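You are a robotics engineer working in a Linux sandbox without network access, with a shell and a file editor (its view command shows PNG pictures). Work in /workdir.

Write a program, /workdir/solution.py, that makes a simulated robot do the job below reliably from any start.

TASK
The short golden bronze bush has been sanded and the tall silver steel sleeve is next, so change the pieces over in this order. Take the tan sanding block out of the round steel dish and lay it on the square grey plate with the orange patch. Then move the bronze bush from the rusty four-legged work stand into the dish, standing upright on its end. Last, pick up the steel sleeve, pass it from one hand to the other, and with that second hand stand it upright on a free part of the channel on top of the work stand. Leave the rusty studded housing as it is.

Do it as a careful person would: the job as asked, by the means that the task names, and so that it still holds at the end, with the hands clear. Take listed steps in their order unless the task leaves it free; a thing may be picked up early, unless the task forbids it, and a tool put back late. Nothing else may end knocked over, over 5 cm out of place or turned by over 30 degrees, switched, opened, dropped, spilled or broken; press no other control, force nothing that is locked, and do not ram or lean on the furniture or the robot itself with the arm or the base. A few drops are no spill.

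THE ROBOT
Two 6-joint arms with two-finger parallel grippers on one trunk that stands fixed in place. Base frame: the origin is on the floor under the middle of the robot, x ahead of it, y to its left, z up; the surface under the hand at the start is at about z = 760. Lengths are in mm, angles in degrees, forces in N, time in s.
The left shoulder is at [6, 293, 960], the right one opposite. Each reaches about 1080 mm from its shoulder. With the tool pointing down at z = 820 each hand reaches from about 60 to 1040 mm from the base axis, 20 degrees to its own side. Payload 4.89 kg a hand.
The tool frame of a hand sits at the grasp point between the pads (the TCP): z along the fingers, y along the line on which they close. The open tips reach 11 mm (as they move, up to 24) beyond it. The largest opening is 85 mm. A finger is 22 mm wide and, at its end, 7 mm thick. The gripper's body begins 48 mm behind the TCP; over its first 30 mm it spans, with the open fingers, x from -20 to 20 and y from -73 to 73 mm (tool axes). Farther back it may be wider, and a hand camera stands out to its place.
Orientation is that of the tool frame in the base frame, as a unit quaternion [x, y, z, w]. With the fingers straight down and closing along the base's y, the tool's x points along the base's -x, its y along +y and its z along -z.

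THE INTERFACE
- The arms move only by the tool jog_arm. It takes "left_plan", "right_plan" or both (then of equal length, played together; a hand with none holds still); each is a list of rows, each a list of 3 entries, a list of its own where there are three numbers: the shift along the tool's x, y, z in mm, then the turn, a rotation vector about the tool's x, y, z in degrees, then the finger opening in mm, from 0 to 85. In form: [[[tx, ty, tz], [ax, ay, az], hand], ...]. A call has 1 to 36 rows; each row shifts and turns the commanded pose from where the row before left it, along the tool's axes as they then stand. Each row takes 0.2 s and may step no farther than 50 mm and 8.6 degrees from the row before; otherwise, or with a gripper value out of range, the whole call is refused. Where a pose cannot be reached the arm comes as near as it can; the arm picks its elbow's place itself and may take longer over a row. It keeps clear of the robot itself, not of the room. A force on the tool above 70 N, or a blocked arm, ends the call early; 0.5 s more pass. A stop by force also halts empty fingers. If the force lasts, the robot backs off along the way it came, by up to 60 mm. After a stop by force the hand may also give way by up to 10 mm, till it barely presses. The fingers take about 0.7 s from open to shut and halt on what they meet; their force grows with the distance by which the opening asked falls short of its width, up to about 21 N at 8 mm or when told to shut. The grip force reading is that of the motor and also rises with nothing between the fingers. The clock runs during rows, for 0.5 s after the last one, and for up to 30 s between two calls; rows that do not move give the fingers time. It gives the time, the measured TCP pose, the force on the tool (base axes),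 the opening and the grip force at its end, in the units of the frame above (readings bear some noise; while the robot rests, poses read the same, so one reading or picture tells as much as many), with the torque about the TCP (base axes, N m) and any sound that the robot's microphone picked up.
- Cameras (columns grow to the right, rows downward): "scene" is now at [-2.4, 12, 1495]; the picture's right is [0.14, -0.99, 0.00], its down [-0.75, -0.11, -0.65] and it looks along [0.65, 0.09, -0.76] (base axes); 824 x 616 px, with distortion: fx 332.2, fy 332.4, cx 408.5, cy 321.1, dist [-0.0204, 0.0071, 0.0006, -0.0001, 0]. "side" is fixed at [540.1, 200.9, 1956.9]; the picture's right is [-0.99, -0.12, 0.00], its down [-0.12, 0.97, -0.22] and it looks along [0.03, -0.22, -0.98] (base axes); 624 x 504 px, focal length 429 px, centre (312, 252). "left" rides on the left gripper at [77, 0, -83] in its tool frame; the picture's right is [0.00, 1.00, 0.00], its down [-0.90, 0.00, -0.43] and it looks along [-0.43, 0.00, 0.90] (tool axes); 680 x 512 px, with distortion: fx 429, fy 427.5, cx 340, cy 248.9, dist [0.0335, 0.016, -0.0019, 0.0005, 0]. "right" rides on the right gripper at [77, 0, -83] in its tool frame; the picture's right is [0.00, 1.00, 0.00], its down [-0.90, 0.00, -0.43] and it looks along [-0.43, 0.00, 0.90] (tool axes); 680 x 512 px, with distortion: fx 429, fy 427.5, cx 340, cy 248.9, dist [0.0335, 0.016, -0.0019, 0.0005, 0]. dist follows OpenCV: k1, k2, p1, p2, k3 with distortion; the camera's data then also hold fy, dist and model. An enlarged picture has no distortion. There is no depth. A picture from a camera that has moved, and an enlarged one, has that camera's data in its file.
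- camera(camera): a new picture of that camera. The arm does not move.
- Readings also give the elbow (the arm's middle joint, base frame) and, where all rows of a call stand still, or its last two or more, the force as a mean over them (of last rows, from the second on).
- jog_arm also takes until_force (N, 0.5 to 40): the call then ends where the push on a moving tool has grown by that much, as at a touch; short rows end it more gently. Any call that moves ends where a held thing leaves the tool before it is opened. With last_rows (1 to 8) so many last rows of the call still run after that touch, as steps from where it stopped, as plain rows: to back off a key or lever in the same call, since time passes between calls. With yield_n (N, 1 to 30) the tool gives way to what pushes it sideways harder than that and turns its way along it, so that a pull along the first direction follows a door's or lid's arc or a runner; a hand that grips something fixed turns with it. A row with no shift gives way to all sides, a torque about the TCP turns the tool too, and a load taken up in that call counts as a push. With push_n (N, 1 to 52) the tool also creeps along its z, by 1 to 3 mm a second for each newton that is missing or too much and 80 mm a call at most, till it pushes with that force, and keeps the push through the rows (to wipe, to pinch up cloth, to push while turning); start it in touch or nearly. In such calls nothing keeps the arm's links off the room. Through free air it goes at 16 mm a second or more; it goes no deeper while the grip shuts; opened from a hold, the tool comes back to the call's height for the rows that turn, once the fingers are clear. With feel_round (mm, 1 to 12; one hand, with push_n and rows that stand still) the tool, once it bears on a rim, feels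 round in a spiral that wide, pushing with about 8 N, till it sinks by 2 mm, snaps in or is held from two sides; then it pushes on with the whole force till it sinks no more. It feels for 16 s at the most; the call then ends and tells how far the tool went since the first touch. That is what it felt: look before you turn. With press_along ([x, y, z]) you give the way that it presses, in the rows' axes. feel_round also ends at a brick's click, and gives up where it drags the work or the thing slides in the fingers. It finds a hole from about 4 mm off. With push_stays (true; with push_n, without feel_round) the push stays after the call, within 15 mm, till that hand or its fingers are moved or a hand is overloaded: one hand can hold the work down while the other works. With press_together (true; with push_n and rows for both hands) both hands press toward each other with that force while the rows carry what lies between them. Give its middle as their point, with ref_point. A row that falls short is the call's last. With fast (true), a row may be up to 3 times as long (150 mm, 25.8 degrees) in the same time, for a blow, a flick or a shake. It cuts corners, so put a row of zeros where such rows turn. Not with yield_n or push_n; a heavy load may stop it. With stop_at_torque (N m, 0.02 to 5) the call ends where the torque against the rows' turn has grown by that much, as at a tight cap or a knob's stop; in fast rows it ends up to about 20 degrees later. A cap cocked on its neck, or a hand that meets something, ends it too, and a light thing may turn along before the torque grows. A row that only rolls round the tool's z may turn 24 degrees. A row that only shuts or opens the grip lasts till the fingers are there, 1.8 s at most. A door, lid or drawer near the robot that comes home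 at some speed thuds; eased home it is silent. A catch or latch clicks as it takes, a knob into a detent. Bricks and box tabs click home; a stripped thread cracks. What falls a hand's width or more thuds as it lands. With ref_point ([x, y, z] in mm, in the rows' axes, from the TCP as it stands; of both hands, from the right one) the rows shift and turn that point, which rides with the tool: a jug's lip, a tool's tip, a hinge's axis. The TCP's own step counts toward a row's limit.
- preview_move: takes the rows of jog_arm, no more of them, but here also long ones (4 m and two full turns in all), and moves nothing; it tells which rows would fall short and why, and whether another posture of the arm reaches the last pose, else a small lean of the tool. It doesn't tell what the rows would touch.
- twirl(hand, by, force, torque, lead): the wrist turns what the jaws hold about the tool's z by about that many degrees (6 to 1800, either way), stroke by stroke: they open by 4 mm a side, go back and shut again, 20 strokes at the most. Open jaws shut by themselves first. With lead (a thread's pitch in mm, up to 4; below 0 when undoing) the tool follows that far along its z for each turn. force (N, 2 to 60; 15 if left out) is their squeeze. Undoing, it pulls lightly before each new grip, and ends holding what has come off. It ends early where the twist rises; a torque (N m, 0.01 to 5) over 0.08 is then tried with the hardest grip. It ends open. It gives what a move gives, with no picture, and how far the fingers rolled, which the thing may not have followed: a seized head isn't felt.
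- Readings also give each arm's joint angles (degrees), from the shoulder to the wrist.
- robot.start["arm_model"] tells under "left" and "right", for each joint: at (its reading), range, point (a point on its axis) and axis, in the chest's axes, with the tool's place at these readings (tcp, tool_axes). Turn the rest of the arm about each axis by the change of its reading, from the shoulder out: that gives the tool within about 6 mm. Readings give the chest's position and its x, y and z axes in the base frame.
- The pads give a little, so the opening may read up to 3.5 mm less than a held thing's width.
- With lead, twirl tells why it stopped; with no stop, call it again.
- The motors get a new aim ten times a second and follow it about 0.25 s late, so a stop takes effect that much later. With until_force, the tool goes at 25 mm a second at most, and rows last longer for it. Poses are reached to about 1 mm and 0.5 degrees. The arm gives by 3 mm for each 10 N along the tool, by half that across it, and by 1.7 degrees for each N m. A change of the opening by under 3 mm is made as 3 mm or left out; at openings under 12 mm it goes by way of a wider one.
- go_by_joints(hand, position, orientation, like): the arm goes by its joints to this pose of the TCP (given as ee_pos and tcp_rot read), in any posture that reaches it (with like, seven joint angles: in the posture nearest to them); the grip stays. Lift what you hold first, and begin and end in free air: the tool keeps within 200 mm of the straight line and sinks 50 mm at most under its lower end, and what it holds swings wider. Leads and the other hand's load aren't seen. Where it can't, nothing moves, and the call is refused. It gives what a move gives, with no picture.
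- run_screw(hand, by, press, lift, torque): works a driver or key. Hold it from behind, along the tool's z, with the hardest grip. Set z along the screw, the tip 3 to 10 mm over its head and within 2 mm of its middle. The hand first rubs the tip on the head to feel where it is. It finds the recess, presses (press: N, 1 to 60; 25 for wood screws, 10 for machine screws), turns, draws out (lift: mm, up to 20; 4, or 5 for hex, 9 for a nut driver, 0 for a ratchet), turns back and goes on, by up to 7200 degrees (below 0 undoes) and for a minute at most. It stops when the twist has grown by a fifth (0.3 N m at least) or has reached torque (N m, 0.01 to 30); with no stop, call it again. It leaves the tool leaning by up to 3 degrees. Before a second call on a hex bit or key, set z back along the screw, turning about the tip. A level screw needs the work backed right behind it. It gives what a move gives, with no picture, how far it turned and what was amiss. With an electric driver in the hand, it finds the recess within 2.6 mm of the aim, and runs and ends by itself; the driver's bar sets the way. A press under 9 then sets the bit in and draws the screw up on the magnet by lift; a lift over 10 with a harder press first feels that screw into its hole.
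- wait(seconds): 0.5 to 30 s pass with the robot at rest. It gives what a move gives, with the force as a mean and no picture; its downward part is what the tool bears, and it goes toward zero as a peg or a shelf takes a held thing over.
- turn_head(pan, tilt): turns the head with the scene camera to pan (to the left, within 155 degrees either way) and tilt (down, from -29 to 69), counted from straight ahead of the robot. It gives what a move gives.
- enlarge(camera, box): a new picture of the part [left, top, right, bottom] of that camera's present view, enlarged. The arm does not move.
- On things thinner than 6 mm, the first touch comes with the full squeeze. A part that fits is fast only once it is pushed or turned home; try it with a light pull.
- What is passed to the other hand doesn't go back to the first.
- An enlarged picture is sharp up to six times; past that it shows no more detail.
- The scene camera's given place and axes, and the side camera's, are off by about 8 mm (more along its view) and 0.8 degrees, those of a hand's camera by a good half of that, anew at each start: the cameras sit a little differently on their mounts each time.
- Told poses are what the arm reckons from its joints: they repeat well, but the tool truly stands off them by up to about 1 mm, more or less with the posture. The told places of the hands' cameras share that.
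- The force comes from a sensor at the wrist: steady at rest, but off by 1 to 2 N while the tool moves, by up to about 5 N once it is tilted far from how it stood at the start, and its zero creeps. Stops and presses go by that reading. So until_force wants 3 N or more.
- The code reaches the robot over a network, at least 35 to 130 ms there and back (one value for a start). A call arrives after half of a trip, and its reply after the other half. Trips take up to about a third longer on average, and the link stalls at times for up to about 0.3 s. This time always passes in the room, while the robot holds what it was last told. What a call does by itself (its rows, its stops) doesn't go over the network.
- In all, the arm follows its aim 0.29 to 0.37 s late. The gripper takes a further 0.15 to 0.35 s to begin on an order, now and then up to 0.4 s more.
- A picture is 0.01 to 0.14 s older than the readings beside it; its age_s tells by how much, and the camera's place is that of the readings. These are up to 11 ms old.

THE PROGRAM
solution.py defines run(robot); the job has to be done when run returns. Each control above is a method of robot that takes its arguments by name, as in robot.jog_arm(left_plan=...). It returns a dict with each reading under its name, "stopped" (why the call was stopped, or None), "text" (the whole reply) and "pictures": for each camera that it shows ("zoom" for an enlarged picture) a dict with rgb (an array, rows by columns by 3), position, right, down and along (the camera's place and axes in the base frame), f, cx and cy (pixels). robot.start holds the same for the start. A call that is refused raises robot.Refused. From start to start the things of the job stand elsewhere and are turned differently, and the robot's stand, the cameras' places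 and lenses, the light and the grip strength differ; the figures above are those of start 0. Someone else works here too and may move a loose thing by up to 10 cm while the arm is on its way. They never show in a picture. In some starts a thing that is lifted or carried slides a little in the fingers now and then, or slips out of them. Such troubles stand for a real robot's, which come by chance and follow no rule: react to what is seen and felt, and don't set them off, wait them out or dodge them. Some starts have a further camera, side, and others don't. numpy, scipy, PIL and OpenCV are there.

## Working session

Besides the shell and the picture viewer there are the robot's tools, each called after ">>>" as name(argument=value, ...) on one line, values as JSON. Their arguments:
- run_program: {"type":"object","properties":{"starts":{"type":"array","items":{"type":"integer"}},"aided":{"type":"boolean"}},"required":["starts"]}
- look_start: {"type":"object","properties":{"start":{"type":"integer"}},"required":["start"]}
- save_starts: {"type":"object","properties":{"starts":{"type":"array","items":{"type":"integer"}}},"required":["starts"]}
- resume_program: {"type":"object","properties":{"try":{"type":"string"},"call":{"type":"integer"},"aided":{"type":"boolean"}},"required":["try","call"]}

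Start 0 reads:
time_s: 0.0
left_ee_pos: [358.3, 148.4, 1288.8]
left_tcp_rot: [0.0, 1.0, 0.0, -0.001]
left_ft_force: [0.0, 0.0, 0.0]
left_moment: [0.0, 0.0, 0.0]
left_gripper_width: 85.1
left_grasp_force: 0.0
left_joint angles: [22.9, -10.8, 0.0, 77.7, 66.8, 90.0, 22.9]
left_elbow: [-15.9, 445.1, 1376.8]
right_ee_pos: [445.8, -162.2, 1227.3]
right_tcp_rot: [-0.002, 1.0, -0.001, 0.002]
right_ft_force: [0.0, 0.0, 0.0]
right_moment: [0.0, 0.0, 0.0]
right_gripper_width: 85.1
right_grasp_force: 0.1
right_joint angles: [17.0, -5.3, 0.0, 82.6, 77.6, 90.1, 16.8]
right_elbow: [21.2, -425.2, 1382.8]
chest position: [0.0, -0.0, 960.0]
chest axes: [[1.0, 0.0, 0.0], [0.0, 1.0, 0.0], [0.0, 0.0, 1.0]]
head pan, tilt: [8.1, 49.3]
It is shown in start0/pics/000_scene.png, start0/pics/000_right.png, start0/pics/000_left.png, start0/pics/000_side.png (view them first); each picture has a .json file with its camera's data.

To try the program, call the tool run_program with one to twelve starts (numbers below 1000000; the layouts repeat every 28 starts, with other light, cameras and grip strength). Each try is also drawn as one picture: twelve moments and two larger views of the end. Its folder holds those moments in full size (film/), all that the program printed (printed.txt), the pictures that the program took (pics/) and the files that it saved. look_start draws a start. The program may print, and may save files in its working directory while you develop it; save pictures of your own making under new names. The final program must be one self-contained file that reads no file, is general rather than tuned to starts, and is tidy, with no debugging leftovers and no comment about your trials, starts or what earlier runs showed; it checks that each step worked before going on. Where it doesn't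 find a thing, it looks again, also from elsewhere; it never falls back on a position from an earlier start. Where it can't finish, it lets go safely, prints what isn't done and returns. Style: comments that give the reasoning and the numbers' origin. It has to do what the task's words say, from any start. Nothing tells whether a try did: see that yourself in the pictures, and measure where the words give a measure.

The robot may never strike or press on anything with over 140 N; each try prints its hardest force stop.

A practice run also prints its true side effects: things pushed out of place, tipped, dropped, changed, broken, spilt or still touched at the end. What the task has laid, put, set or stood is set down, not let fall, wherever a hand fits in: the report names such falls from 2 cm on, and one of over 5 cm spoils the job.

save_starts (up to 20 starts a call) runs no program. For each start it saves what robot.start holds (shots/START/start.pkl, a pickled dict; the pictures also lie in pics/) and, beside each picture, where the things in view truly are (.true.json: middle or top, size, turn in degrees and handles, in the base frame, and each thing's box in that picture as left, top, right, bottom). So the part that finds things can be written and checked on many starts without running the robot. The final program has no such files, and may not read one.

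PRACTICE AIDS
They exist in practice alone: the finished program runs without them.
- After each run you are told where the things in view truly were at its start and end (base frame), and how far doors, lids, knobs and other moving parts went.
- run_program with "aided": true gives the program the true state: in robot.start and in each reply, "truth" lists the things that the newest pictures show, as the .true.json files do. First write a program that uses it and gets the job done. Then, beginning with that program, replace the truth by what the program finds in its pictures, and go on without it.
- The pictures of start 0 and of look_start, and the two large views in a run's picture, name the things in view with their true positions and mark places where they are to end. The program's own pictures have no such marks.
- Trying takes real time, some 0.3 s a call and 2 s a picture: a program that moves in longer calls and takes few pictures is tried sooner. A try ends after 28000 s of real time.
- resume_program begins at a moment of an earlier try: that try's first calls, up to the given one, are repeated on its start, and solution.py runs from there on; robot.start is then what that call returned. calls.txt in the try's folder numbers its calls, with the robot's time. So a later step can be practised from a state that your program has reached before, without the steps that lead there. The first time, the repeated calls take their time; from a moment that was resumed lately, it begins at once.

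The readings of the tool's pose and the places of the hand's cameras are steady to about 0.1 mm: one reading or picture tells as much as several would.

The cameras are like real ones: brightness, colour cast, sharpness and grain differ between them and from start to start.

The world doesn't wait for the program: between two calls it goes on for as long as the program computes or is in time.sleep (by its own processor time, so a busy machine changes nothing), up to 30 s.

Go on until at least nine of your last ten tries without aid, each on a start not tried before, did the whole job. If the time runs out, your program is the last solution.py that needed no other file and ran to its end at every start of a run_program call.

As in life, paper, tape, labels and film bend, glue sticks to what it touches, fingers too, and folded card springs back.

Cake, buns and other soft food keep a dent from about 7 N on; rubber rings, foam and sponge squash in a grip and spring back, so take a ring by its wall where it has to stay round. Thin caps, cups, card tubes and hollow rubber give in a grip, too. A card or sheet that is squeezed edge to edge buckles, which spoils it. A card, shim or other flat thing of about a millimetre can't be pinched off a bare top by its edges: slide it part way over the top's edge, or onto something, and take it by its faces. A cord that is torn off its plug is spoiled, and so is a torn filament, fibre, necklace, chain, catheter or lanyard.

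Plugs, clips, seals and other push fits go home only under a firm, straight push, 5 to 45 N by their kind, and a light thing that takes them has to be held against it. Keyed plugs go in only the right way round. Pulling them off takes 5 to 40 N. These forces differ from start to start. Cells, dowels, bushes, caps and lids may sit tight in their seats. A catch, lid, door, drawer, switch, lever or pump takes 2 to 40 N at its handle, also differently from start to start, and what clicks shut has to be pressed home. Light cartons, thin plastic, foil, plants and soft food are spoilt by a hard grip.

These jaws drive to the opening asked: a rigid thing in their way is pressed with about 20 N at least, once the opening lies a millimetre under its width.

```bash
cd /workdir; ls -laR . | head -50; cat start0/pics/*.json; nproc; free -g; python3 -c "import sys, cv2, scipy, numpy; print(sys.version, cv2.__version__, scipy.__version__, numpy.__version__)"; pip list 2>/dev/null
```

```text
.:
total 16
drwxr-xr-x  4 agent agent 4096 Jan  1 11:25 .
drwxr-xr-x 22 root  root  4096 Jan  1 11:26 ..
drwxr-xr-x  2 agent agent 4096 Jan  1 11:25 pics
drwxr-xr-x  3 agent agent 4096 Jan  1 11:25 start0

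./pics:
total 8
drwxr-xr-x 2 agent agent 4096 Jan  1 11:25 .
drwxr-xr-x 4 agent agent 4096 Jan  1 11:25 ..

./start0:
total 12
drwxr-xr-x 3 agent agent 4096 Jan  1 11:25 .
drwxr-xr-x 4 agent agent 4096 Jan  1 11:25 ..
drwxr-xr-x 2 agent agent 4096 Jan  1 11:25 pics

./start0/pics:
total 2180
drwxr-xr-x 2 agent agent   4096 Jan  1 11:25 .
drwxr-xr-x 3 agent agent   4096 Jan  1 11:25 ..
-rw-r--r-- 1 agent agent    272 Jan  1  1970 000_left.json
-rw-r--r-- 1 agent agent 474788 Jan  1  1970 000_left.png
-rw-r--r-- 1 agent agent    272 Jan  1  1970 000_right.json
-rw-r--r-- 1 agent agent 497863 Jan  1  1970 000_right.png
-rw-r--r-- 1 agent agent    272 Jan  1  1970 000_scene.json
-rw-r--r-- 1 agent agent 712861 Jan  1  1970 000_scene.png
-rw-r--r-- 1 agent agent    197 Jan  1  1970 000_side.json
-rw-r--r-- 1 agent agent 513422 Jan  1  1970 000_side.png
{"position": [281.7, 147.9, 1372.3], "right": [-0.0002, 1.0, -0.0002], "down": [0.9034, 0.0003, 0.4289], "along": [0.4289, -0.0001, -0.9034], "f": 429.0, "cx": 340.0, "cy": 248.9, "fy": 427.5, "dist": [0.0335, 0.016, -0.0019, 0.0005, 0], "model": "radial", "age_s": 0.112}{"position": [367.6, -162.0, 1310.2], "right": [-0.0043, 1.0, -0.0013], "down": [0.9009, 0.0044, 0.4339], "along": [0.4339, 0.0007, -0.9009], "f": 429.0, "cx": 340.0, "cy": 248.9, "fy": 427.5, "dist": [0.0335, 0.016, -0.0019, 0.0005, 0], "model": "radial", "age_s": 0.101}{"position": [-2.4, 12.0, 1495.0], "right": [0.1417, -0.9899, 0.0], "down": [-0.7509, -0.1075, -0.6516], "along": [0.645, 0.0924, -0.7586], "f": 332.2, "cx": 408.5, "cy": 321.1, "fy": 332.4, "dist": [-0.0204, 0.0071, 0.0006, -0.0001, 0], "model": "radial", "age_s": 0.099}{"position": [540.1, 200.9, 1956.9], "right": [-0.9926, -0.1215, 0.0], "down": [-0.1185, 0.9682, -0.2203], "along": [0.0268,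 -0.2187, -0.9754], "f": 428.6, "cx": 312.0, "cy": 252.0, "age_s": 0.113}2
               total        used        free      shared  buff/cache   available
Mem:               3           0           3           0           0           3
Swap:              0           0           0
3.13.15 (main, Aug  5 2026, 12:25:43) [GCC 15.3.0] 4.12.0 1.16.1 2.3.5
```

View /workdir/start0/pics/000_scene.png

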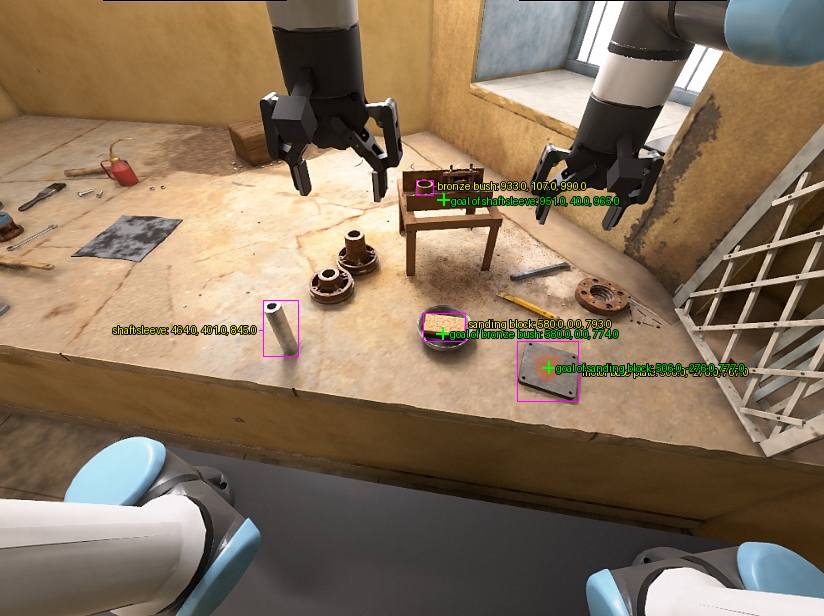

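View /workdir/start0/pics/000_right.png

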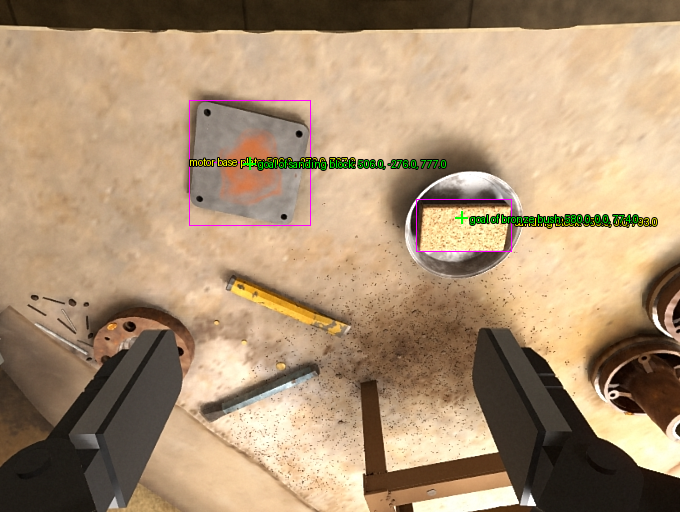

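View /workdir/start0/pics/000_left.png

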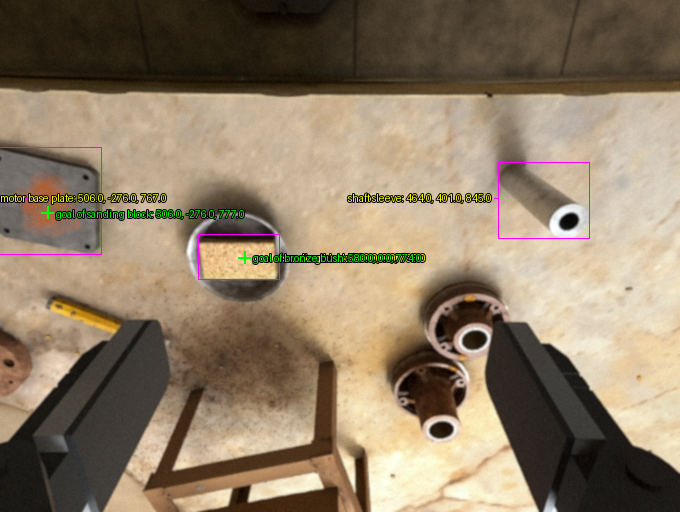

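View /workdir/start0/pics/000_side.png

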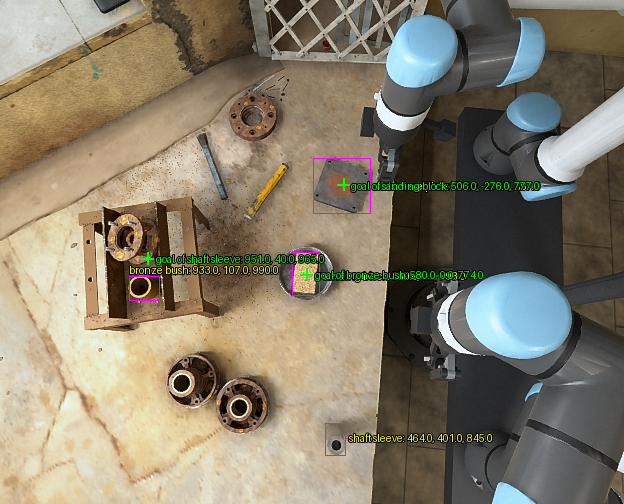

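>>> save_starts(starts=[0,1,2,3,4,5,6,7,8,9,10,11,12,13,14,15,16,17,18,19])

```text
shots/0: start.pkl, pics/000_scene.true.json, pics/000_right.true.json, pics/000_left.true.json, pics/000_side.true.json
shots/1: start.pkl, pics/000_scene.true.json, pics/000_right.true.json, pics/000_left.true.json, pics/000_side.true.json
shots/2: start.pkl, pics/000_scene.true.json, pics/000_right.true.json, pics/000_left.true.json, pics/000_side.true.json
shots/3: start.pkl, pics/000_scene.true.json, pics/000_right.true.json, pics/000_left.true.json, pics/000_side.true.json
shots/4: start.pkl, pics/000_scene.true.json, pics/000_right.true.json, pics/000_left.true.json, pics/000_side.true.json
shots/5: start.pkl, pics/000_scene.true.json, pics/000_right.true.json, pics/000_left.true.json, pics/000_side.true.json
shots/6: start.pkl, pics/000_scene.true.json, pics/000_right.true.json, pics/000_left.true.json, pics/000_side.true.json
shots/7: start.pkl, pics/000_scene.true.json, pics/000_right.true.json, pics/000_left.true.json, pics/000_side.true.json
shots/8: start.pkl, pics/000_scene.true.json, pics/000_right.true.json, pics/000_left.true.json, pics/000_side.true.json
shots/9: start.pkl, pics/000_scene.true.json, pics/000_right.true.json, pics/000_left.true.json, pics/000_side.true.json
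shots/10: start.pkl, pics/000_scene.true.json, pics/000_right.true.json, pics/000_left.true.json, pics/000_side.true.json
shots/11: start.pkl, pics/000_scene.true.json, pics/000_right.true.json, pics/000_left.true.json, pics/000_side.true.json
shots/12: start.pkl, pics/000_scene.true.json, pics/000_right.true.json, pics/000_left.true.json, pics/000_side.true.json
shots/13: start.pkl, pics/000_scene.true.json, pics/000_right.true.json, pics/000_left.true.json, pics/000_side.true.json
shots/14: start.pkl, pics/000_scene.true.json, pics/000_right.true.json, pics/000_left.true.json, pics/000_side.true.json
shots/15: start.pkl, pics/000_scene.true.json, pics/000_right.true.json, pics/000_left.true.json, pics/000_side.true.json
shots/16: start.pkl, pics/000_scene.true.json, pics/000_right.true.json, pics/000_left.true.json, pics/000_side.true.json
shots/17: start.pkl, pics/000_scene.true.json, pics/000_right.true.json, pics/000_left.true.json, pics/000_side.true.json
shots/18: start.pkl, pics/000_scene.true.json, pics/000_right.true.json, pics/000_left.true.json, pics/000_side.true.json
shots/19: start.pkl, pics/000_scene.true.json, pics/000_right.true.json, pics/000_left.true.json, pics/000_side.true.json
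```

```bash
cd /workdir; ls -R shots/0; cat shots/0/pics/000_scene.true.json; echo; cat shots/0/pics/000_side.true.json; echo; python3 -c "
import pickle,pprint
d=pickle.load(open('shots/0/start.pkl','rb'))
for k,v in d.items():
    if k=='pictures':
        for c,p in v.items():
            print(c,{a:(b if a!='rgb' else b.shape) for a,b in p.items()})
    else: print(k, repr(v))
"
```

```text
shots/0:
pics
start.pkl

shots/0/pics:
000_left.json
000_left.png
000_left.true.json
000_right.json
000_right.png
000_right.true.json
000_scene.json
000_scene.png
000_scene.true.json
000_side.json
000_side.png
000_side.true.json
{"time_s": 0.0, "things": [{"name": "sanding block", "centre": [580.0, 0.0, 793.0], "size": [110.0, 62.0, 30.0], "yaw": -90.0, "tilt": 0, "foot_top_z": [778.0, 808.0], "box": [423, 313, 465, 341]}, {"name": "motor base plate", "centre": [506.0, -276.0, 767.0], "size": [136.0, 136.0, 14.0], "yaw": -103.0, "tilt": 0, "foot_top_z": [760.0, 774.0], "box": [517, 341, 578, 401]}, {"name": "bronze bush", "centre": [933.0, 107.0, 990.0], "size": [49.0, 49.0, 50.0], "yaw": -90.0, "tilt": 0, "foot_top_z": [965.0, 1015.0], "box": [416, 180, 433, 195]}, {"name": "nut dish", "top": [580.0, 0.0, 774.0], "size": [94.0, 94.0], "yaw": -90.0}, {"name": "shaft sleeve", "centre": [464.0, 401.0, 845.0], "size": [40.0, 40.0, 170.0], "yaw": 177.0, "tilt": 0, "foot_top_z": [760.0, 930.0], "box": [263, 300, 298, 356]}, {"name": "work stand channel", "top": [951.0, 40.0, 965.0], "size": [244.0, 101.0], "yaw": -75.0}]}
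{"time_s": 0.0, "things": [{"name": "sanding block", "centre": [580.0, 0.0, 793.0], "size": [110.0, 62.0, 30.0], "yaw": -90.0, "tilt": 0, "foot_top_z": [778.0, 808.0], "box": [292, 252, 319, 295]}, {"name": "motor base plate", "centre": [506.0, -276.0, 767.0], "size": [136.0, 136.0, 14.0], "yaw": -103.0, "tilt": 0, "foot_top_z": [760.0, 774.0], "box": [313, 158, 370, 213]}, {"name": "bronze bush", "centre": [933.0, 107.0, 990.0], "size": [49.0, 49.0, 50.0], "yaw": -90.0, "tilt": 0, "foot_top_z": [965.0, 1015.0], "box": [129, 276, 159, 300]}, {"name": "nut dish", "top": [580.0, 0.0, 774.0], "size": [94.0, 94.0], "yaw": -90.0}, {"name": "shaft sleeve", "centre": [464.0, 401.0, 845.0], "size": [40.0, 40.0, 170.0], "yaw": 177.0, "tilt": 0, "foot_top_z": [760.0, 930.0], "box": [325, 423, 345, 455]}, {"name": "work stand channel", "top": [951.0, 40.0, 965.0], "size": [244.0, 101.0], "yaw": -75.0}]}
stopped None
text 'time_s: 0.0\nleft_ee_pos: [358.3, 148.4, 1288.8]\nleft_tcp_rot: [0.0, 1.0, 0.0, -0.001]\nleft_ft_force: [0.0, 0.0, 0.0]\nleft_moment: [0.0, 0.0, 0.0]\nleft_gripper_width: 85.1\nleft_grasp_force: 0.0\nleft_joint angles: [22.9, -10.8, 0.0, 77.7, 66.8, 90.0, 22.9]\nleft_elbow: [-15.9, 445.1, 1376.8]\nright_ee_pos: [445.8, -162.2, 1227.3]\nright_tcp_rot: [-0.002, 1.0, -0.001, 0.002]\nright_ft_force: [0.0, 0.0, 0.0]\nright_moment: [0.0, 0.0, 0.0]\nright_gripper_width: 85.1\nright_grasp_force: 0.1\nright_joint angles: [17.0, -5.3, 0.0, 82.6, 77.6, 90.1, 16.8]\nright_elbow: [21.2, -425.2, 1382.8]\nchest position: [0.0, -0.0, 960.0]\nchest axes: [[1.0, 0.0, 0.0], [0.0, 1.0, 0.0], [0.0, 0.0, 1.0]]\nhead pan, tilt: [8.1, 49.3]'
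time_s 0.0
left_ee_pos [358.3, 148.4, 1288.8]
left_tcp_rot [0.0, 1.0, 0.0, -0.001]
left_ft_force [0.0, 0.0, 0.0]
left_moment [0.0, 0.0, 0.0]
left_gripper_width 85.1
left_grasp_force 0.0
left_joint angles [22.9, -10.8, 0.0, 77.7, 66.8, 90.0, 22.9]
left_elbow [-15.9, 445.1, 1376.8]
right_ee_pos [445.8, -162.2, 1227.3]
right_tcp_rot [-0.002, 1.0, -0.001, 0.002]
right_ft_force [0.0, 0.0, 0.0]
right_moment [0.0, 0.0, 0.0]
right_gripper_width 85.1
right_grasp_force 0.1
right_joint angles [17.0, -5.3, 0.0, 82.6, 77.6, 90.1, 16.8]
right_elbow [21.2, -425.2, 1382.8]
chest position [0.0, -0.0, 960.0]
chest axes [[1.0, 0.0, 0.0], [0.0, 1.0, 0.0], [0.0, 0.0, 1.0]]
head pan, tilt [8.1, 49.3]
scene {'position': array([  -2.4,   12. , 1495. ]), 'right': array([ 0.1417, -0.9899,  0.    ]), 'down': array([-0.7509, -0.1075, -0.6516]), 'along': array([ 0.645 ,  0.0924, -0.7586]), 'f': 332.2, 'cx': 408.5, 'cy': 321.1, 'fy': 332.4, 'dist': array([-0.0204,  0.0071,  0.0006, -0.0001,  0.    ]), 'model': 'radial', 'age_s': 0.099, 'rgb': (616, 824, 3)}
right {'position': array([ 367.6, -162. , 1310.2]), 'right': array([-0.0043,  1.    , -0.0013]), 'down': array([0.9009, 0.0044, 0.4339]), 'along': array([ 4.339e-01,  7.000e-04, -9.009e-01]), 'f': 429.0, 'cx': 340.0, 'cy': 248.9, 'fy': 427.5, 'dist': array([ 0.0335,  0.016 , -0.0019,  0.0005,  0.    ]), 'model': 'radial', 'age_s': 0.101, 'rgb': (512, 680, 3)}
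left {'position': array([ 281.7,  147.9, 1372.3]), 'right': array([-2.e-04,  1.e+00, -2.e-04]), 'down': array([9.034e-01, 3.000e-04, 4.289e-01]), 'along': array([ 4.289e-01, -1.000e-04, -9.034e-01]), 'f': 429.0, 'cx': 340.0, 'cy': 248.9, 'fy': 427.5, 'dist': array([ 0.0335,  0.016 , -0.0019,  0.0005,  0.    ]), 'model': 'radial', 'age_s': 0.112, 'rgb': (512, 680, 3)}
side {'position': array([ 540.1,  200.9, 1956.9]), 'right': array([-0.9926, -0.1215,  0.    ]), 'down': array([-0.1185,  0.9682, -0.2203]), 'along': array([ 0.0268, -0.2187, -0.9754]), 'f': 428.6, 'cx': 312.0, 'cy': 252.0, 'age_s': 0.113, 'rgb': (504, 624, 3)}
arm_model {'left': {'at': [22.89, -10.82, 0.0, 77.74, 66.83, 89.98, 22.86], 'range': [[-170.0, 170.0], [-95.0, 112.0], [0.0, 0.0], [2.0, 164.0], [-66.0, 273.0], [-170.0, 170.0], [-175.0, 175.0]], 'point': [[60.0, 420.0, 0.0], [6.3, 292.9, 0.0], [6.3, 292.9, 0.0], [-16.2, 444.6, 417.4], [316.0, 304.3, 571.1], [266.6, 187.3, 571.1], [358.6, 148.4, 470.9]], 'axis': [[0.0, 0.0, -1.0], [0.389, 0.9212, 0.0], [0.0, 0.0, 0.0], [0.389, 0.9212, 0.0], [-0.389, -0.9212, 0.0], [0.9212, -0.389, -0.0016], [0.0016, -0.0003, 1.0]], 'slides': [False, False, False, False, False, False, False], 'tcp': [358.3, 148.5, 328.9], 'tool_axes': [[-1.0, 0.0006, 0.0016], [0.0006, 1.0, 0.0003], [-0.0016, 0.0003, -1.0]]}, 'right': {'at': [17.03, -5.26, 0.0, 82.62, 77.55, 90.13, 16.84], 'range': [[-170.0, 170.0], [-95.0, 112.0], [0.0, 0.0], [2.0, 164.0], [-66.0, 273.0], [-170.0, 170.0], [-175.0, 175.0]], 'point': [[60.0, -420.0, 0.0], [19.6, -288.1, 0.0], [19.6, -288.1, 0.0], [20.7, -424.7, 423.2], [386.4, -312.7, 509.0], [349.2, -191.2, 509.0], [445.2, -162.1, 409.3]], 'axis': [[0.0, 0.0, 1.0], [-0.2929, 0.9561, 0.0], [0.0, 0.0, 0.0], [-0.2929, 0.9561, 0.0], [0.2929, -0.9561, 0.0], [-0.9561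, -0.2929, -0.0033], [0.0038, -0.0011, -1.0]], 'slides': [False, False, False, False, False, False, False], 'tcp': [445.8, -162.2, 267.3], 'tool_axes': [[-1.0, -0.0035, -0.0038], [-0.0035, 1.0, -0.0012], [0.0038, -0.0011, -1.0]]}}
```

>>> save_starts(starts=[20,21,22,23,24,25,26,27])

```text
shots/20: start.pkl, pics/000_scene.true.json, pics/000_right.true.json, pics/000_left.true.json, pics/000_side.true.json
shots/21: start.pkl, pics/000_scene.true.json, pics/000_right.true.json, pics/000_left.true.json, pics/000_side.true.json
shots/22: start.pkl, pics/000_scene.true.json, pics/000_right.true.json, pics/000_left.true.json, pics/000_side.true.json
shots/23: start.pkl, pics/000_scene.true.json, pics/000_right.true.json, pics/000_left.true.json, pics/000_side.true.json
shots/24: start.pkl, pics/000_scene.true.json, pics/000_right.true.json, pics/000_left.true.json, pics/000_side.true.json
shots/25: start.pkl, pics/000_scene.true.json, pics/000_right.true.json, pics/000_left.true.json, pics/000_side.true.json
shots/26: start.pkl, pics/000_scene.true.json, pics/000_right.true.json, pics/000_left.true.json, pics/000_side.true.json
shots/27: start.pkl, pics/000_scene.true.json, pics/000_right.true.json, pics/000_left.true.json, pics/000_side.true.json
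```

```bash
cd /workdir; cat > tab.py <<'E'
import json,glob,pickle,os
for s in sorted(int(x) for x in os.listdir('shots')):
    th={}
    for f in glob.glob(f'shots/{s}/pics/*.true.json'):
        for t in json.load(open(f))['things']: th[t['name']]=t
    d=pickle.load(open(f'shots/{s}/start.pkl','rb'))
    print(s, list(d['pictures']), d['left_ee_pos'], d['right_ee_pos'], d['head pan, tilt'], d['chest position'])
    for n in sorted(th):
        t=th[n]; print('   ',n, t.get('centre',t.get('top')), t['size'], t['yaw'], t.get('tilt'), t.get('foot_top_z'))
E
python3 tab.py
```

```text
0 ['scene', 'right', 'left', 'side'] [358.3, 148.4, 1288.8] [445.8, -162.2, 1227.3] [8.1, 49.3] [0.0, -0.0, 960.0]
    bronze bush [933.0, 107.0, 990.0] [49.0, 49.0, 50.0] -90.0 0 [965.0, 1015.0]
    motor base plate [506.0, -276.0, 767.0] [136.0, 136.0, 14.0] -103.0 0 [760.0, 774.0]
    nut dish [580.0, 0.0, 774.0] [94.0, 94.0] -90.0 None None
    sanding block [580.0, 0.0, 793.0] [110.0, 62.0, 30.0] -90.0 0 [778.0, 808.0]
    shaft sleeve [464.0, 401.0, 845.0] [40.0, 40.0, 170.0] 177.0 0 [760.0, 930.0]
    work stand channel [951.0, 40.0, 965.0] [244.0, 101.0] -75.0 None None
1 ['scene', 'right', 'left', 'side'] [500.2, 252.7, 1241.5] [447.4, -155.5, 1231.5] [-0.2, 45.3] [0.2, -0.0, 960.0]
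    bronze bush [933.0, 207.0, 990.0] [49.0, 49.0, 50.0] -90.0 0 [965.0, 1015.0]
    motor base plate [556.0, -262.0, 767.0] [136.0, 136.0, 14.0] -80.0 0 [760.0, 774.0]
    nut dish [580.0, 100.0, 774.0] [94.0, 94.0] -90.0 None None
    sanding block [580.0, 100.0, 793.0] [110.0, 62.0, 30.0] -90.0 0 [778.0, 808.0]
    shaft sleeve [471.0, 292.0, 845.0] [40.0, 40.0, 170.0] 112.0 0 [760.0, 930.0]
2 ['scene', 'right', 'left', 'side'] [362.7, 138.7, 1264.2] [519.3, -212.9, 1192.5] [-20.1, 48.5] [0.0, 0.1, 960.1]
    bronze bush [933.0, 157.0, 990.0] [49.0, 49.0, 50.0] -90.0 0 [965.0, 1015.0]Traceback (most recent call last):
  File "/workdir/tab.py", line 9, in <module>
    t=th[n]; print('   ',n, t.get('centre',t.get('top')), t['size'], t['yaw'], t.get('tilt'), t.get('foot_top_z'))
                                                          ~^^^^^^^^
KeyError: 'size'
```

```bash
cd /workdir; cat > tab.py <<'E'
import json,glob,pickle,os
for s in sorted(int(x) for x in os.listdir('shots')):
    th={}
    for f in glob.glob(f'shots/{s}/pics/*.true.json'):
        for t in json.load(open(f))['things']: th[t['name']]=t
    d=pickle.load(open(f'shots/{s}/start.pkl','rb'))
    print(s, len(d['pictures']), d['left_ee_pos'], d['right_ee_pos'], d['head pan, tilt'])
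    o=[]
    for n in sorted(th):
        t=th[n]; o.append(f"{n.split()[-1]} {[int(v) for v in t.get('centre',t.get('top',[]))]} {[int(v) for v in t.get('size',[])]} {t.get('yaw')}" if 'size' in t else str(t))
    print('   ',' | '.join(o))
E
python3 tab.py
```

```text
0 4 [358.3, 148.4, 1288.8] [445.8, -162.2, 1227.3] [8.1, 49.3]
    bush [933, 107, 990] [49, 49, 50] -90.0 | plate [506, -276, 767] [136, 136, 14] -103.0 | dish [580, 0, 774] [94, 94] -90.0 | block [580, 0, 793] [110, 62, 30] -90.0 | sleeve [464, 401, 845] [40, 40, 170] 177.0 | channel [951, 40, 965] [244, 101] -75.0
1 4 [500.2, 252.7, 1241.5] [447.4, -155.5, 1231.5] [-0.2, 45.3]
    bush [933, 207, 990] [49, 49, 50] -90.0 | plate [556, -262, 767] [136, 136, 14] -80.0 | dish [580, 100, 774] [94, 94] -90.0 | block [580, 100, 793] [110, 62, 30] -90.0 | sleeve [471, 292, 845] [40, 40, 170] 112.0
2 4 [362.7, 138.7, 1264.2] [519.3, -212.9, 1192.5] [-20.1, 48.5]
    bush [933, 157, 990] [49, 49, 50] -90.0 | {'name': 'lattice gate', 'centre': [576.0, -636.0, 1183.0], 'handles': [[355.0, -647.0, 1160.0]], 'moves': 'turns', 'axis': [0.0, 0.0, 1.0], 'pivot': [808.0, -620.0, 760.0], 'now': 0.0, 'shut_open': [32.0, -35.0]} | plate [542, -311, 767] [136, 136, 14] 72.0 | dish [580, 50, 774] [94, 94] -90.0 | block [580, 50, 793] [110, 62, 30] -90.0 | sleeve [489, 174, 845] [40, 40, 170] -63.0 | channel [951, 90, 965] [244, 101] -75.0
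3 4 [371.5, 109.2, 1255.4] [520.6, -207.5, 1208.6] [-0.2, 42.2]
    bush [983, 107, 990] [49, 49, 50] -90.0 | plate [507, -355, 767] [136, 136, 14] -169.0 | dish [630, 0, 774] [94, 94] -90.0 | block [630, 0, 793] [110, 62, 30] -90.0 | sleeve [445, 135, 845] [40, 40, 170] -20.0
4 4 [484.0, 282.9, 1199.1] [519.9, -208.8, 1195.9] [-17.5, 44.7]
    bush [933, 157, 990] [49, 49, 50] -90.0 | {'name': 'lattice gate', 'centre': [576.0, -636.0, 1183.0], 'handles': [[355.0, -647.0, 1160.0]], 'moves': 'turns', 'axis': [0.0, 0.0, 1.0], 'pivot': [808.0, -620.0, 760.0], 'now': 0.0, 'shut_open': [32.0, -35.0]} | plate [476, -184, 767] [136, 136, 14] -91.0 | dish [580, 50, 774] [94, 94] -90.0 | block [580, 50, 793] [110, 62, 30] -90.0 | sleeve [407, 135, 845] [40, 40, 170] -87.0 | channel [951, 90, 965] [244, 101] -75.0
5 4 [499.4, 254.9, 1242.0] [451.9, -145.9, 1212.7] [9.5, 41.9]
    bush [933, 207, 990] [49, 49, 50] -90.0 | plate [506, -276, 767] [136, 136, 14] -105.0 | dish [580, 100, 774] [94, 94] -90.0 | block [580, 100, 793] [110, 62, 30] -90.0 | sleeve [486, 427, 845] [40, 40, 170] 167.0
6 4 [444.3, 165.4, 1211.4] [455.7, -131.1, 1198.5] [6.7, 43.3]
    bush [933, 107, 990] [49, 49, 50] -90.0 | plate [409, -79, 767] [136, 136, 14] -83.0 | dish [580, 0, 774] [94, 94] -90.0 | block [580, 0, 793] [110, 62, 30] -90.0 | sleeve [442, 369, 845] [40, 40, 170] -19.0 | channel [951, 40, 965] [244, 101] -75.0
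7 4 [426.9, 205.3, 1257.2] [359.3, -146.6, 1292.2] [9.7, 41.6]
    bush [933, 157, 990] [49, 49, 50] -90.0 | plate [546, -125, 767] [136, 136, 14] 85.0 | dish [580, 50, 774] [94, 94] -90.0 | block [580, 50, 793] [110, 62, 30] -90.0 | sleeve [422, 207, 845] [40, 40, 170] -175.0
8 4 [444.2, 166.4, 1212.8] [553.8, -246.9, 1193.4] [9.9, 41.0]
    bush [933, 157, 990] [49, 49, 50] -90.0 | {'name': 'lattice gate', 'centre': [576.0, -636.0, 1183.0], 'handles': [[355.0, -647.0, 1160.0]], 'moves': 'turns', 'axis': [0.0, 0.0, 1.0], 'pivot': [808.0, -620.0, 760.0], 'now': 0.0, 'shut_open': [32.0, -35.0]} | plate [432, -148, 767] [136, 136, 14] 165.0 | dish [580, 50, 774] [94, 94] -90.0 | block [580, 50, 793] [110, 62, 30] -90.0 | sleeve [468, 45, 845] [40, 40, 170] -83.0
9 4 [513.6, 225.1, 1208.2] [351.4, -164.5, 1280.1] [-14.1, 49.1]
    bush [933, 157, 990] [49, 49, 50] -90.0 | plate [415, -198, 767] [136, 136, 14] -164.0 | dish [580, 50, 774] [94, 94] -90.0 | block [580, 50, 793] [110, 62, 30] -90.0 | sleeve [745, 210, 845] [40, 40, 170] -139.0
10 4 [371.2, 115.5, 1274.0] [412.0, -234.5, 1273.1] [6.4, 46.9]
    bush [933, 107, 990] [49, 49, 50] -90.0 | plate [511, -328, 767] [136, 136, 14] -118.0 | dish [580, 0, 774] [94, 94] -90.0 | block [580, 0, 793] [110, 62, 30] -90.0 | sleeve [404, 348, 845] [40, 40, 170] 88.0
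11 4 [356.1, 153.0, 1293.8] [434.9, -188.8, 1255.6] [-10.0, 46.5]
    bush [883, 207, 990] [49, 49, 50] -90.0 | {'name': 'lattice gate', 'centre': [526.0, -586.0, 1183.0], 'handles': [[305.0, -597.0, 1160.0]], 'moves': 'turns', 'axis': [0.0, 0.0, 1.0], 'pivot': [758.0, -570.0, 760.0], 'now': 0.0, 'shut_open': [32.0, -35.0]} | plate [434, -333, 767] [136, 136, 14] 86.0 | dish [530, 100, 774] [94, 94] -90.0 | block [530, 100, 793] [110, 62, 30] -90.0 | sleeve [484, 263, 845] [40, 40, 170] 75.0
12 4 [415.7, 227.0, 1286.7] [438.4, -180.6, 1220.4] [-15.8, 38.1]
    bush [933, 207, 990] [49, 49, 50] -90.0 | {'name': 'lattice gate', 'centre': [577.0, -586.0, 1183.0], 'handles': [[355.0, -597.0, 1160.0]], 'moves': 'turns', 'axis': [0.0, 0.0, 1.0], 'pivot': [808.0, -570.0, 760.0], 'now': 0.0, 'shut_open': [32.0, -35.0]} | plate [452, -200, 767] [136, 136, 14] 131.0 | dish [580, 100, 774] [94, 94] -90.0 | block [580, 100, 793] [110, 62, 30] -90.0 | sleeve [443, 209, 845] [40, 40, 170] 121.0 | channel [951, 140, 965] [244, 101] -75.0
13 4 [477.8, 292.4, 1201.5] [438.0, -180.7, 1265.1] [16.7, 50.8]
    bush [883, 207, 990] [49, 49, 50] -90.0 | {'name': 'lattice gate', 'centre': [526.0, -586.0, 1183.0], 'handles': [[305.0, -597.0, 1160.0]], 'moves': 'turns', 'axis': [0.0, 0.0, 1.0], 'pivot': [758.0, -570.0, 760.0], 'now': 0.0, 'shut_open': [32.0, -35.0]} | plate [490, -184, 767] [136, 136, 14] 78.0 | dish [530, 100, 774] [94, 94] -90.0 | block [530, 100, 793] [110, 62, 30] -90.0 | sleeve [502, 366, 845] [40, 40, 170] 49.0 | channel [901, 140, 965] [244, 101] -75.0
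14 4 [516.9, 216.7, 1203.6] [441.5, -173.6, 1233.1] [-9.6, 42.7]
    bush [883, 157, 990] [49, 49, 50] -90.0 | plate [432, -234, 767] [136, 136, 14] 113.0 | dish [530, 50, 774] [94, 94] -90.0 | block [530, 50, 793] [110, 62, 30] -90.0 | flake [898, 188, 967] [8, 5, 3] 20.0 | sleeve [584, 178, 845] [40, 40, 170] 133.0 | channel [901, 90, 965] [244, 101] -75.0
15 4 [425.6, 209.7, 1242.0] [431.1, -196.3, 1258.2] [3.1, 42.1]
    bush [933, 207, 990] [49, 49, 50] -90.0 | {'name': 'lattice gate', 'centre': [576.0, -586.0, 1183.0], 'handles': [[355.0, -597.0, 1160.0]], 'moves': 'turns', 'axis': [0.0, 0.0, 1.0], 'pivot': [808.0, -570.0, 760.0], 'now': 0.0, 'shut_open': [32.0, -35.0]} | plate [565, -263, 767] [136, 136, 14] -9.0 | dish [580, 100, 774] [94, 94] -90.0 | block [580, 100, 793] [110, 62, 30] -90.0 | sleeve [532, 406, 845] [40, 40, 170] -103.0
16 4 [351.3, 165.4, 1282.9] [425.0, -209.0, 1258.8] [2.7, 43.4]
    bush [933, 157, 990] [49, 49, 50] -90.0 | plate [515, -257, 767] [136, 136, 14] -42.0 | dish [580, 50, 774] [94, 94] -90.0 | block [580, 50, 793] [110, 62, 30] -90.0 | sleeve [411, 209, 845] [40, 40, 170] 90.0
17 4 [434.1, 191.7, 1253.4] [496.4, -260.1, 1222.0] [-13.2, 43.4]
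    bush [933, 107, 990] [49, 49, 50] -90.0 | {'name': 'lattice gate', 'centre': [576.0, -686.0, 1183.0], 'handles': [[355.0, -697.0, 1160.0]], 'moves': 'turns', 'axis': [0.0, 0.0, 1.0], 'pivot': [808.0, -670.0, 760.0], 'now': 0.0, 'shut_open': [32.0, -35.0]} | plate [464, -360, 767] [136, 136, 14] 59.0 | dish [580, 0, 774] [94, 94] -90.0 | block [580, 0, 793] [110, 62, 30] -90.0 | sleeve [391, 130, 845] [40, 40, 170] 109.0
18 4 [376.4, 94.5, 1289.0] [489.0, -273.5, 1212.5] [-21.8, 55.4]
    bush [933, 107, 990] [49, 49, 50] -90.0 | {'name': 'lattice gate', 'centre': [576.0, -686.0, 1183.0], 'handles': [[355.0, -697.0, 1160.0]], 'moves': 'turns', 'axis': [0.0, 0.0, 1.0], 'pivot': [808.0, -670.0, 760.0], 'now': 0.0, 'shut_open': [32.0, -35.0]} | plate [443, -315, 767] [136, 136, 14] -106.0 | dish [580, 0, 774] [94, 94] -90.0 | block [580, 0, 793] [110, 62, 30] -90.0 | sleeve [405, 143, 845] [40, 40, 170] -65.0 | channel [951, 40, 965] [244, 101] -75.0
19 4 [368.6, 121.9, 1264.2] [480.3, -289.3, 1251.9] [2.3, 43.7]
    bush [933, 107, 990] [49, 49, 50] -90.0 | {'name': 'lattice gate', 'centre': [577.0, -686.0, 1183.0], 'handles': [[355.0, -697.0, 1160.0]], 'moves': 'turns', 'axis': [0.0, 0.0, 1.0], 'pivot': [808.0, -670.0, 760.0], 'now': 0.0, 'shut_open': [32.0, -35.0]} | plate [462, -341, 767] [136, 136, 14] 173.0 | dish [580, 0, 774] [94, 94] -90.0 | block [580, 0, 793] [110, 62, 30] -90.0 | sleeve [571, 214, 845] [40, 40, 170] 99.0
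20 4 [433.2, 193.0, 1233.5] [370.2, -116.7, 1274.5] [3.7, 46.6]
    bush [883, 157, 990] [49, 49, 50] -90.0 | plate [466, -277, 767] [136, 136, 14] -43.0 | dish [530, 50, 774] [94, 94] -90.0 | block [530, 50, 793] [110, 62, 30] -90.0 | sleeve [515, 354, 845] [40, 40, 170] 108.0
21 4 [405.4, 246.3, 1295.4] [440.9, -174.7, 1261.4] [5.2, 41.8]
    bush [933, 207, 990] [49, 49, 50] -90.0 | {'name': 'lattice gate', 'centre': [576.0, -586.0, 1183.0], 'handles': [[355.0, -597.0, 1160.0]], 'moves': 'turns', 'axis': [0.0, 0.0, 1.0], 'pivot': [808.0, -570.0, 760.0], 'now': 0.0, 'shut_open': [32.0, -35.0]} | plate [517, -249, 767] [136, 136, 14] 174.0 | dish [580, 100, 774] [94, 94] -90.0 | block [580, 100, 793] [110, 62, 30] -90.0 | sleeve [503, 387, 845] [40, 40, 170] -105.0 | channel [951, 140, 965] [244, 101] -75.0
22 4 [426.3, 208.4, 1241.6] [371.7, -112.2, 1281.3] [3.9, 45.5]
    bush [883, 157, 990] [49, 49, 50] -90.0 | plate [491, -270, 767] [136, 136, 14] -71.0 | dish [530, 50, 774] [94, 94] -90.0 | block [530, 50, 793] [110, 62, 30] -90.0 | sleeve [454, 337, 845] [40, 40, 170] 30.0 | channel [901, 90, 965] [244, 101] -75.0
23 4 [367.4, 124.6, 1259.9] [429.3, -202.2, 1256.3] [7.7, 41.8]
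    bush [933, 107, 990] [49, 49, 50] -90.0 | plate [424, -187, 767] [136, 136, 14] 11.0 | dish [580, 0, 774] [94, 94] -90.0 | block [580, 0, 793] [110, 62, 30] -90.0 | sleeve [725, 11, 845] [40, 40, 170] 10.0 | channel [951, 40, 965] [244, 101] -75.0
24 4 [358.2, 149.7, 1270.5] [538.5, -277.2, 1198.3] [-8.1, 38.6]
    bush [933, 107, 990] [49, 49, 50] -90.0 | {'name': 'lattice gate', 'centre': [576.0, -686.0, 1183.0], 'handles': [[355.0, -697.0, 1160.0]], 'moves': 'turns', 'axis': [0.0, 0.0, 1.0], 'pivot': [808.0, -670.0, 760.0], 'now': 0.0, 'shut_open': [32.0, -35.0]} | plate [444, -402, 767] [136, 136, 14] -92.0 | dish [580, 0, 774] [94, 94] -90.0 | block [580, 0, 793] [110, 62, 30] -90.0 | sleeve [533, 422, 845] [40, 40, 170] -11.0
25 4 [447.5, 156.9, 1228.7] [492.4, -267.4, 1209.1] [-25.5, 45.3]
    bush [883, 107, 990] [49, 49, 50] -90.0 | {'name': 'lattice gate', 'centre': [526.0, -686.0, 1183.0], 'handles': [[305.0, -697.0, 1160.0]], 'moves': 'turns', 'axis': [0.0, 0.0, 1.0], 'pivot': [758.0, -670.0, 760.0], 'now': 0.0, 'shut_open': [32.0, -35.0]} | plate [412, -441, 767] [136, 136, 14] -108.0 | dish [530, 0, 774] [94, 94] -90.0 | block [530, 0, 793] [110, 62, 30] -90.0 | sleeve [668, -1, 845] [40, 40, 170] 168.0
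26 4 [356.4, 153.5, 1299.0] [372.9, -107.6, 1263.4] [1.1, 48.4]
    bush [883, 207, 990] [49, 49, 50] -90.0 | plate [437, -248, 767] [136, 136, 14] -25.0 | dish [530, 100, 774] [94, 94] -90.0 | block [530, 100, 793] [110, 62, 30] -90.0 | sleeve [464, 409, 845] [40, 40, 170] 45.0 | channel [901, 140, 965] [244, 101] -75.0
27 4 [449.8, 151.3, 1201.9] [513.3, -224.2, 1208.3] [-12.7, 42.2]
    bush [983, 107, 990] [49, 49, 50] -90.0 | plate [477, -397, 767] [136, 136, 14] -38.0 | dish [630, 0, 774] [94, 94] -90.0 | block [630, 0, 793] [110, 62, 30] -90.0 | sleeve [496, 286, 845] [40, 40, 170] -56.0
```

```bash
cd /workdir; cat > mont.py <<'E'
import sys,pickle,numpy as np,cv2
def mont(ims,cols,out):
    h=max(i.shape[0] for i in ims);w=max(i.shape[1] for i in ims)
    rows=(len(ims)+cols-1)//cols
    M=np.zeros((rows*h,cols*w,3),np.uint8)
    for k,i in enumerate(ims):
        M[k//cols*h:k//cols*h+i.shape[0],k%cols*w:k%cols*w+i.shape[1]]=i
    cv2.imwrite(out,M[:,:,::-1])
if __name__=='__main__':
    for g in range(2):
        ims=[]
        for s in range(g*14,g*14+14):
            d=pickle.load(open(f'shots/{s}/start.pkl','rb'))
            im=np.ascontiguousarray(d['pictures']['scene']['rgb'][100:500,150:700])
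            cv2.putText(im,str(s),(5,25),0,0.9,(255,0,0),2)
            ims.append(im)
        mont(ims,4,f'/tmp/m{g}.png')
E
python3 mont.py
```

```text
(no output)
```

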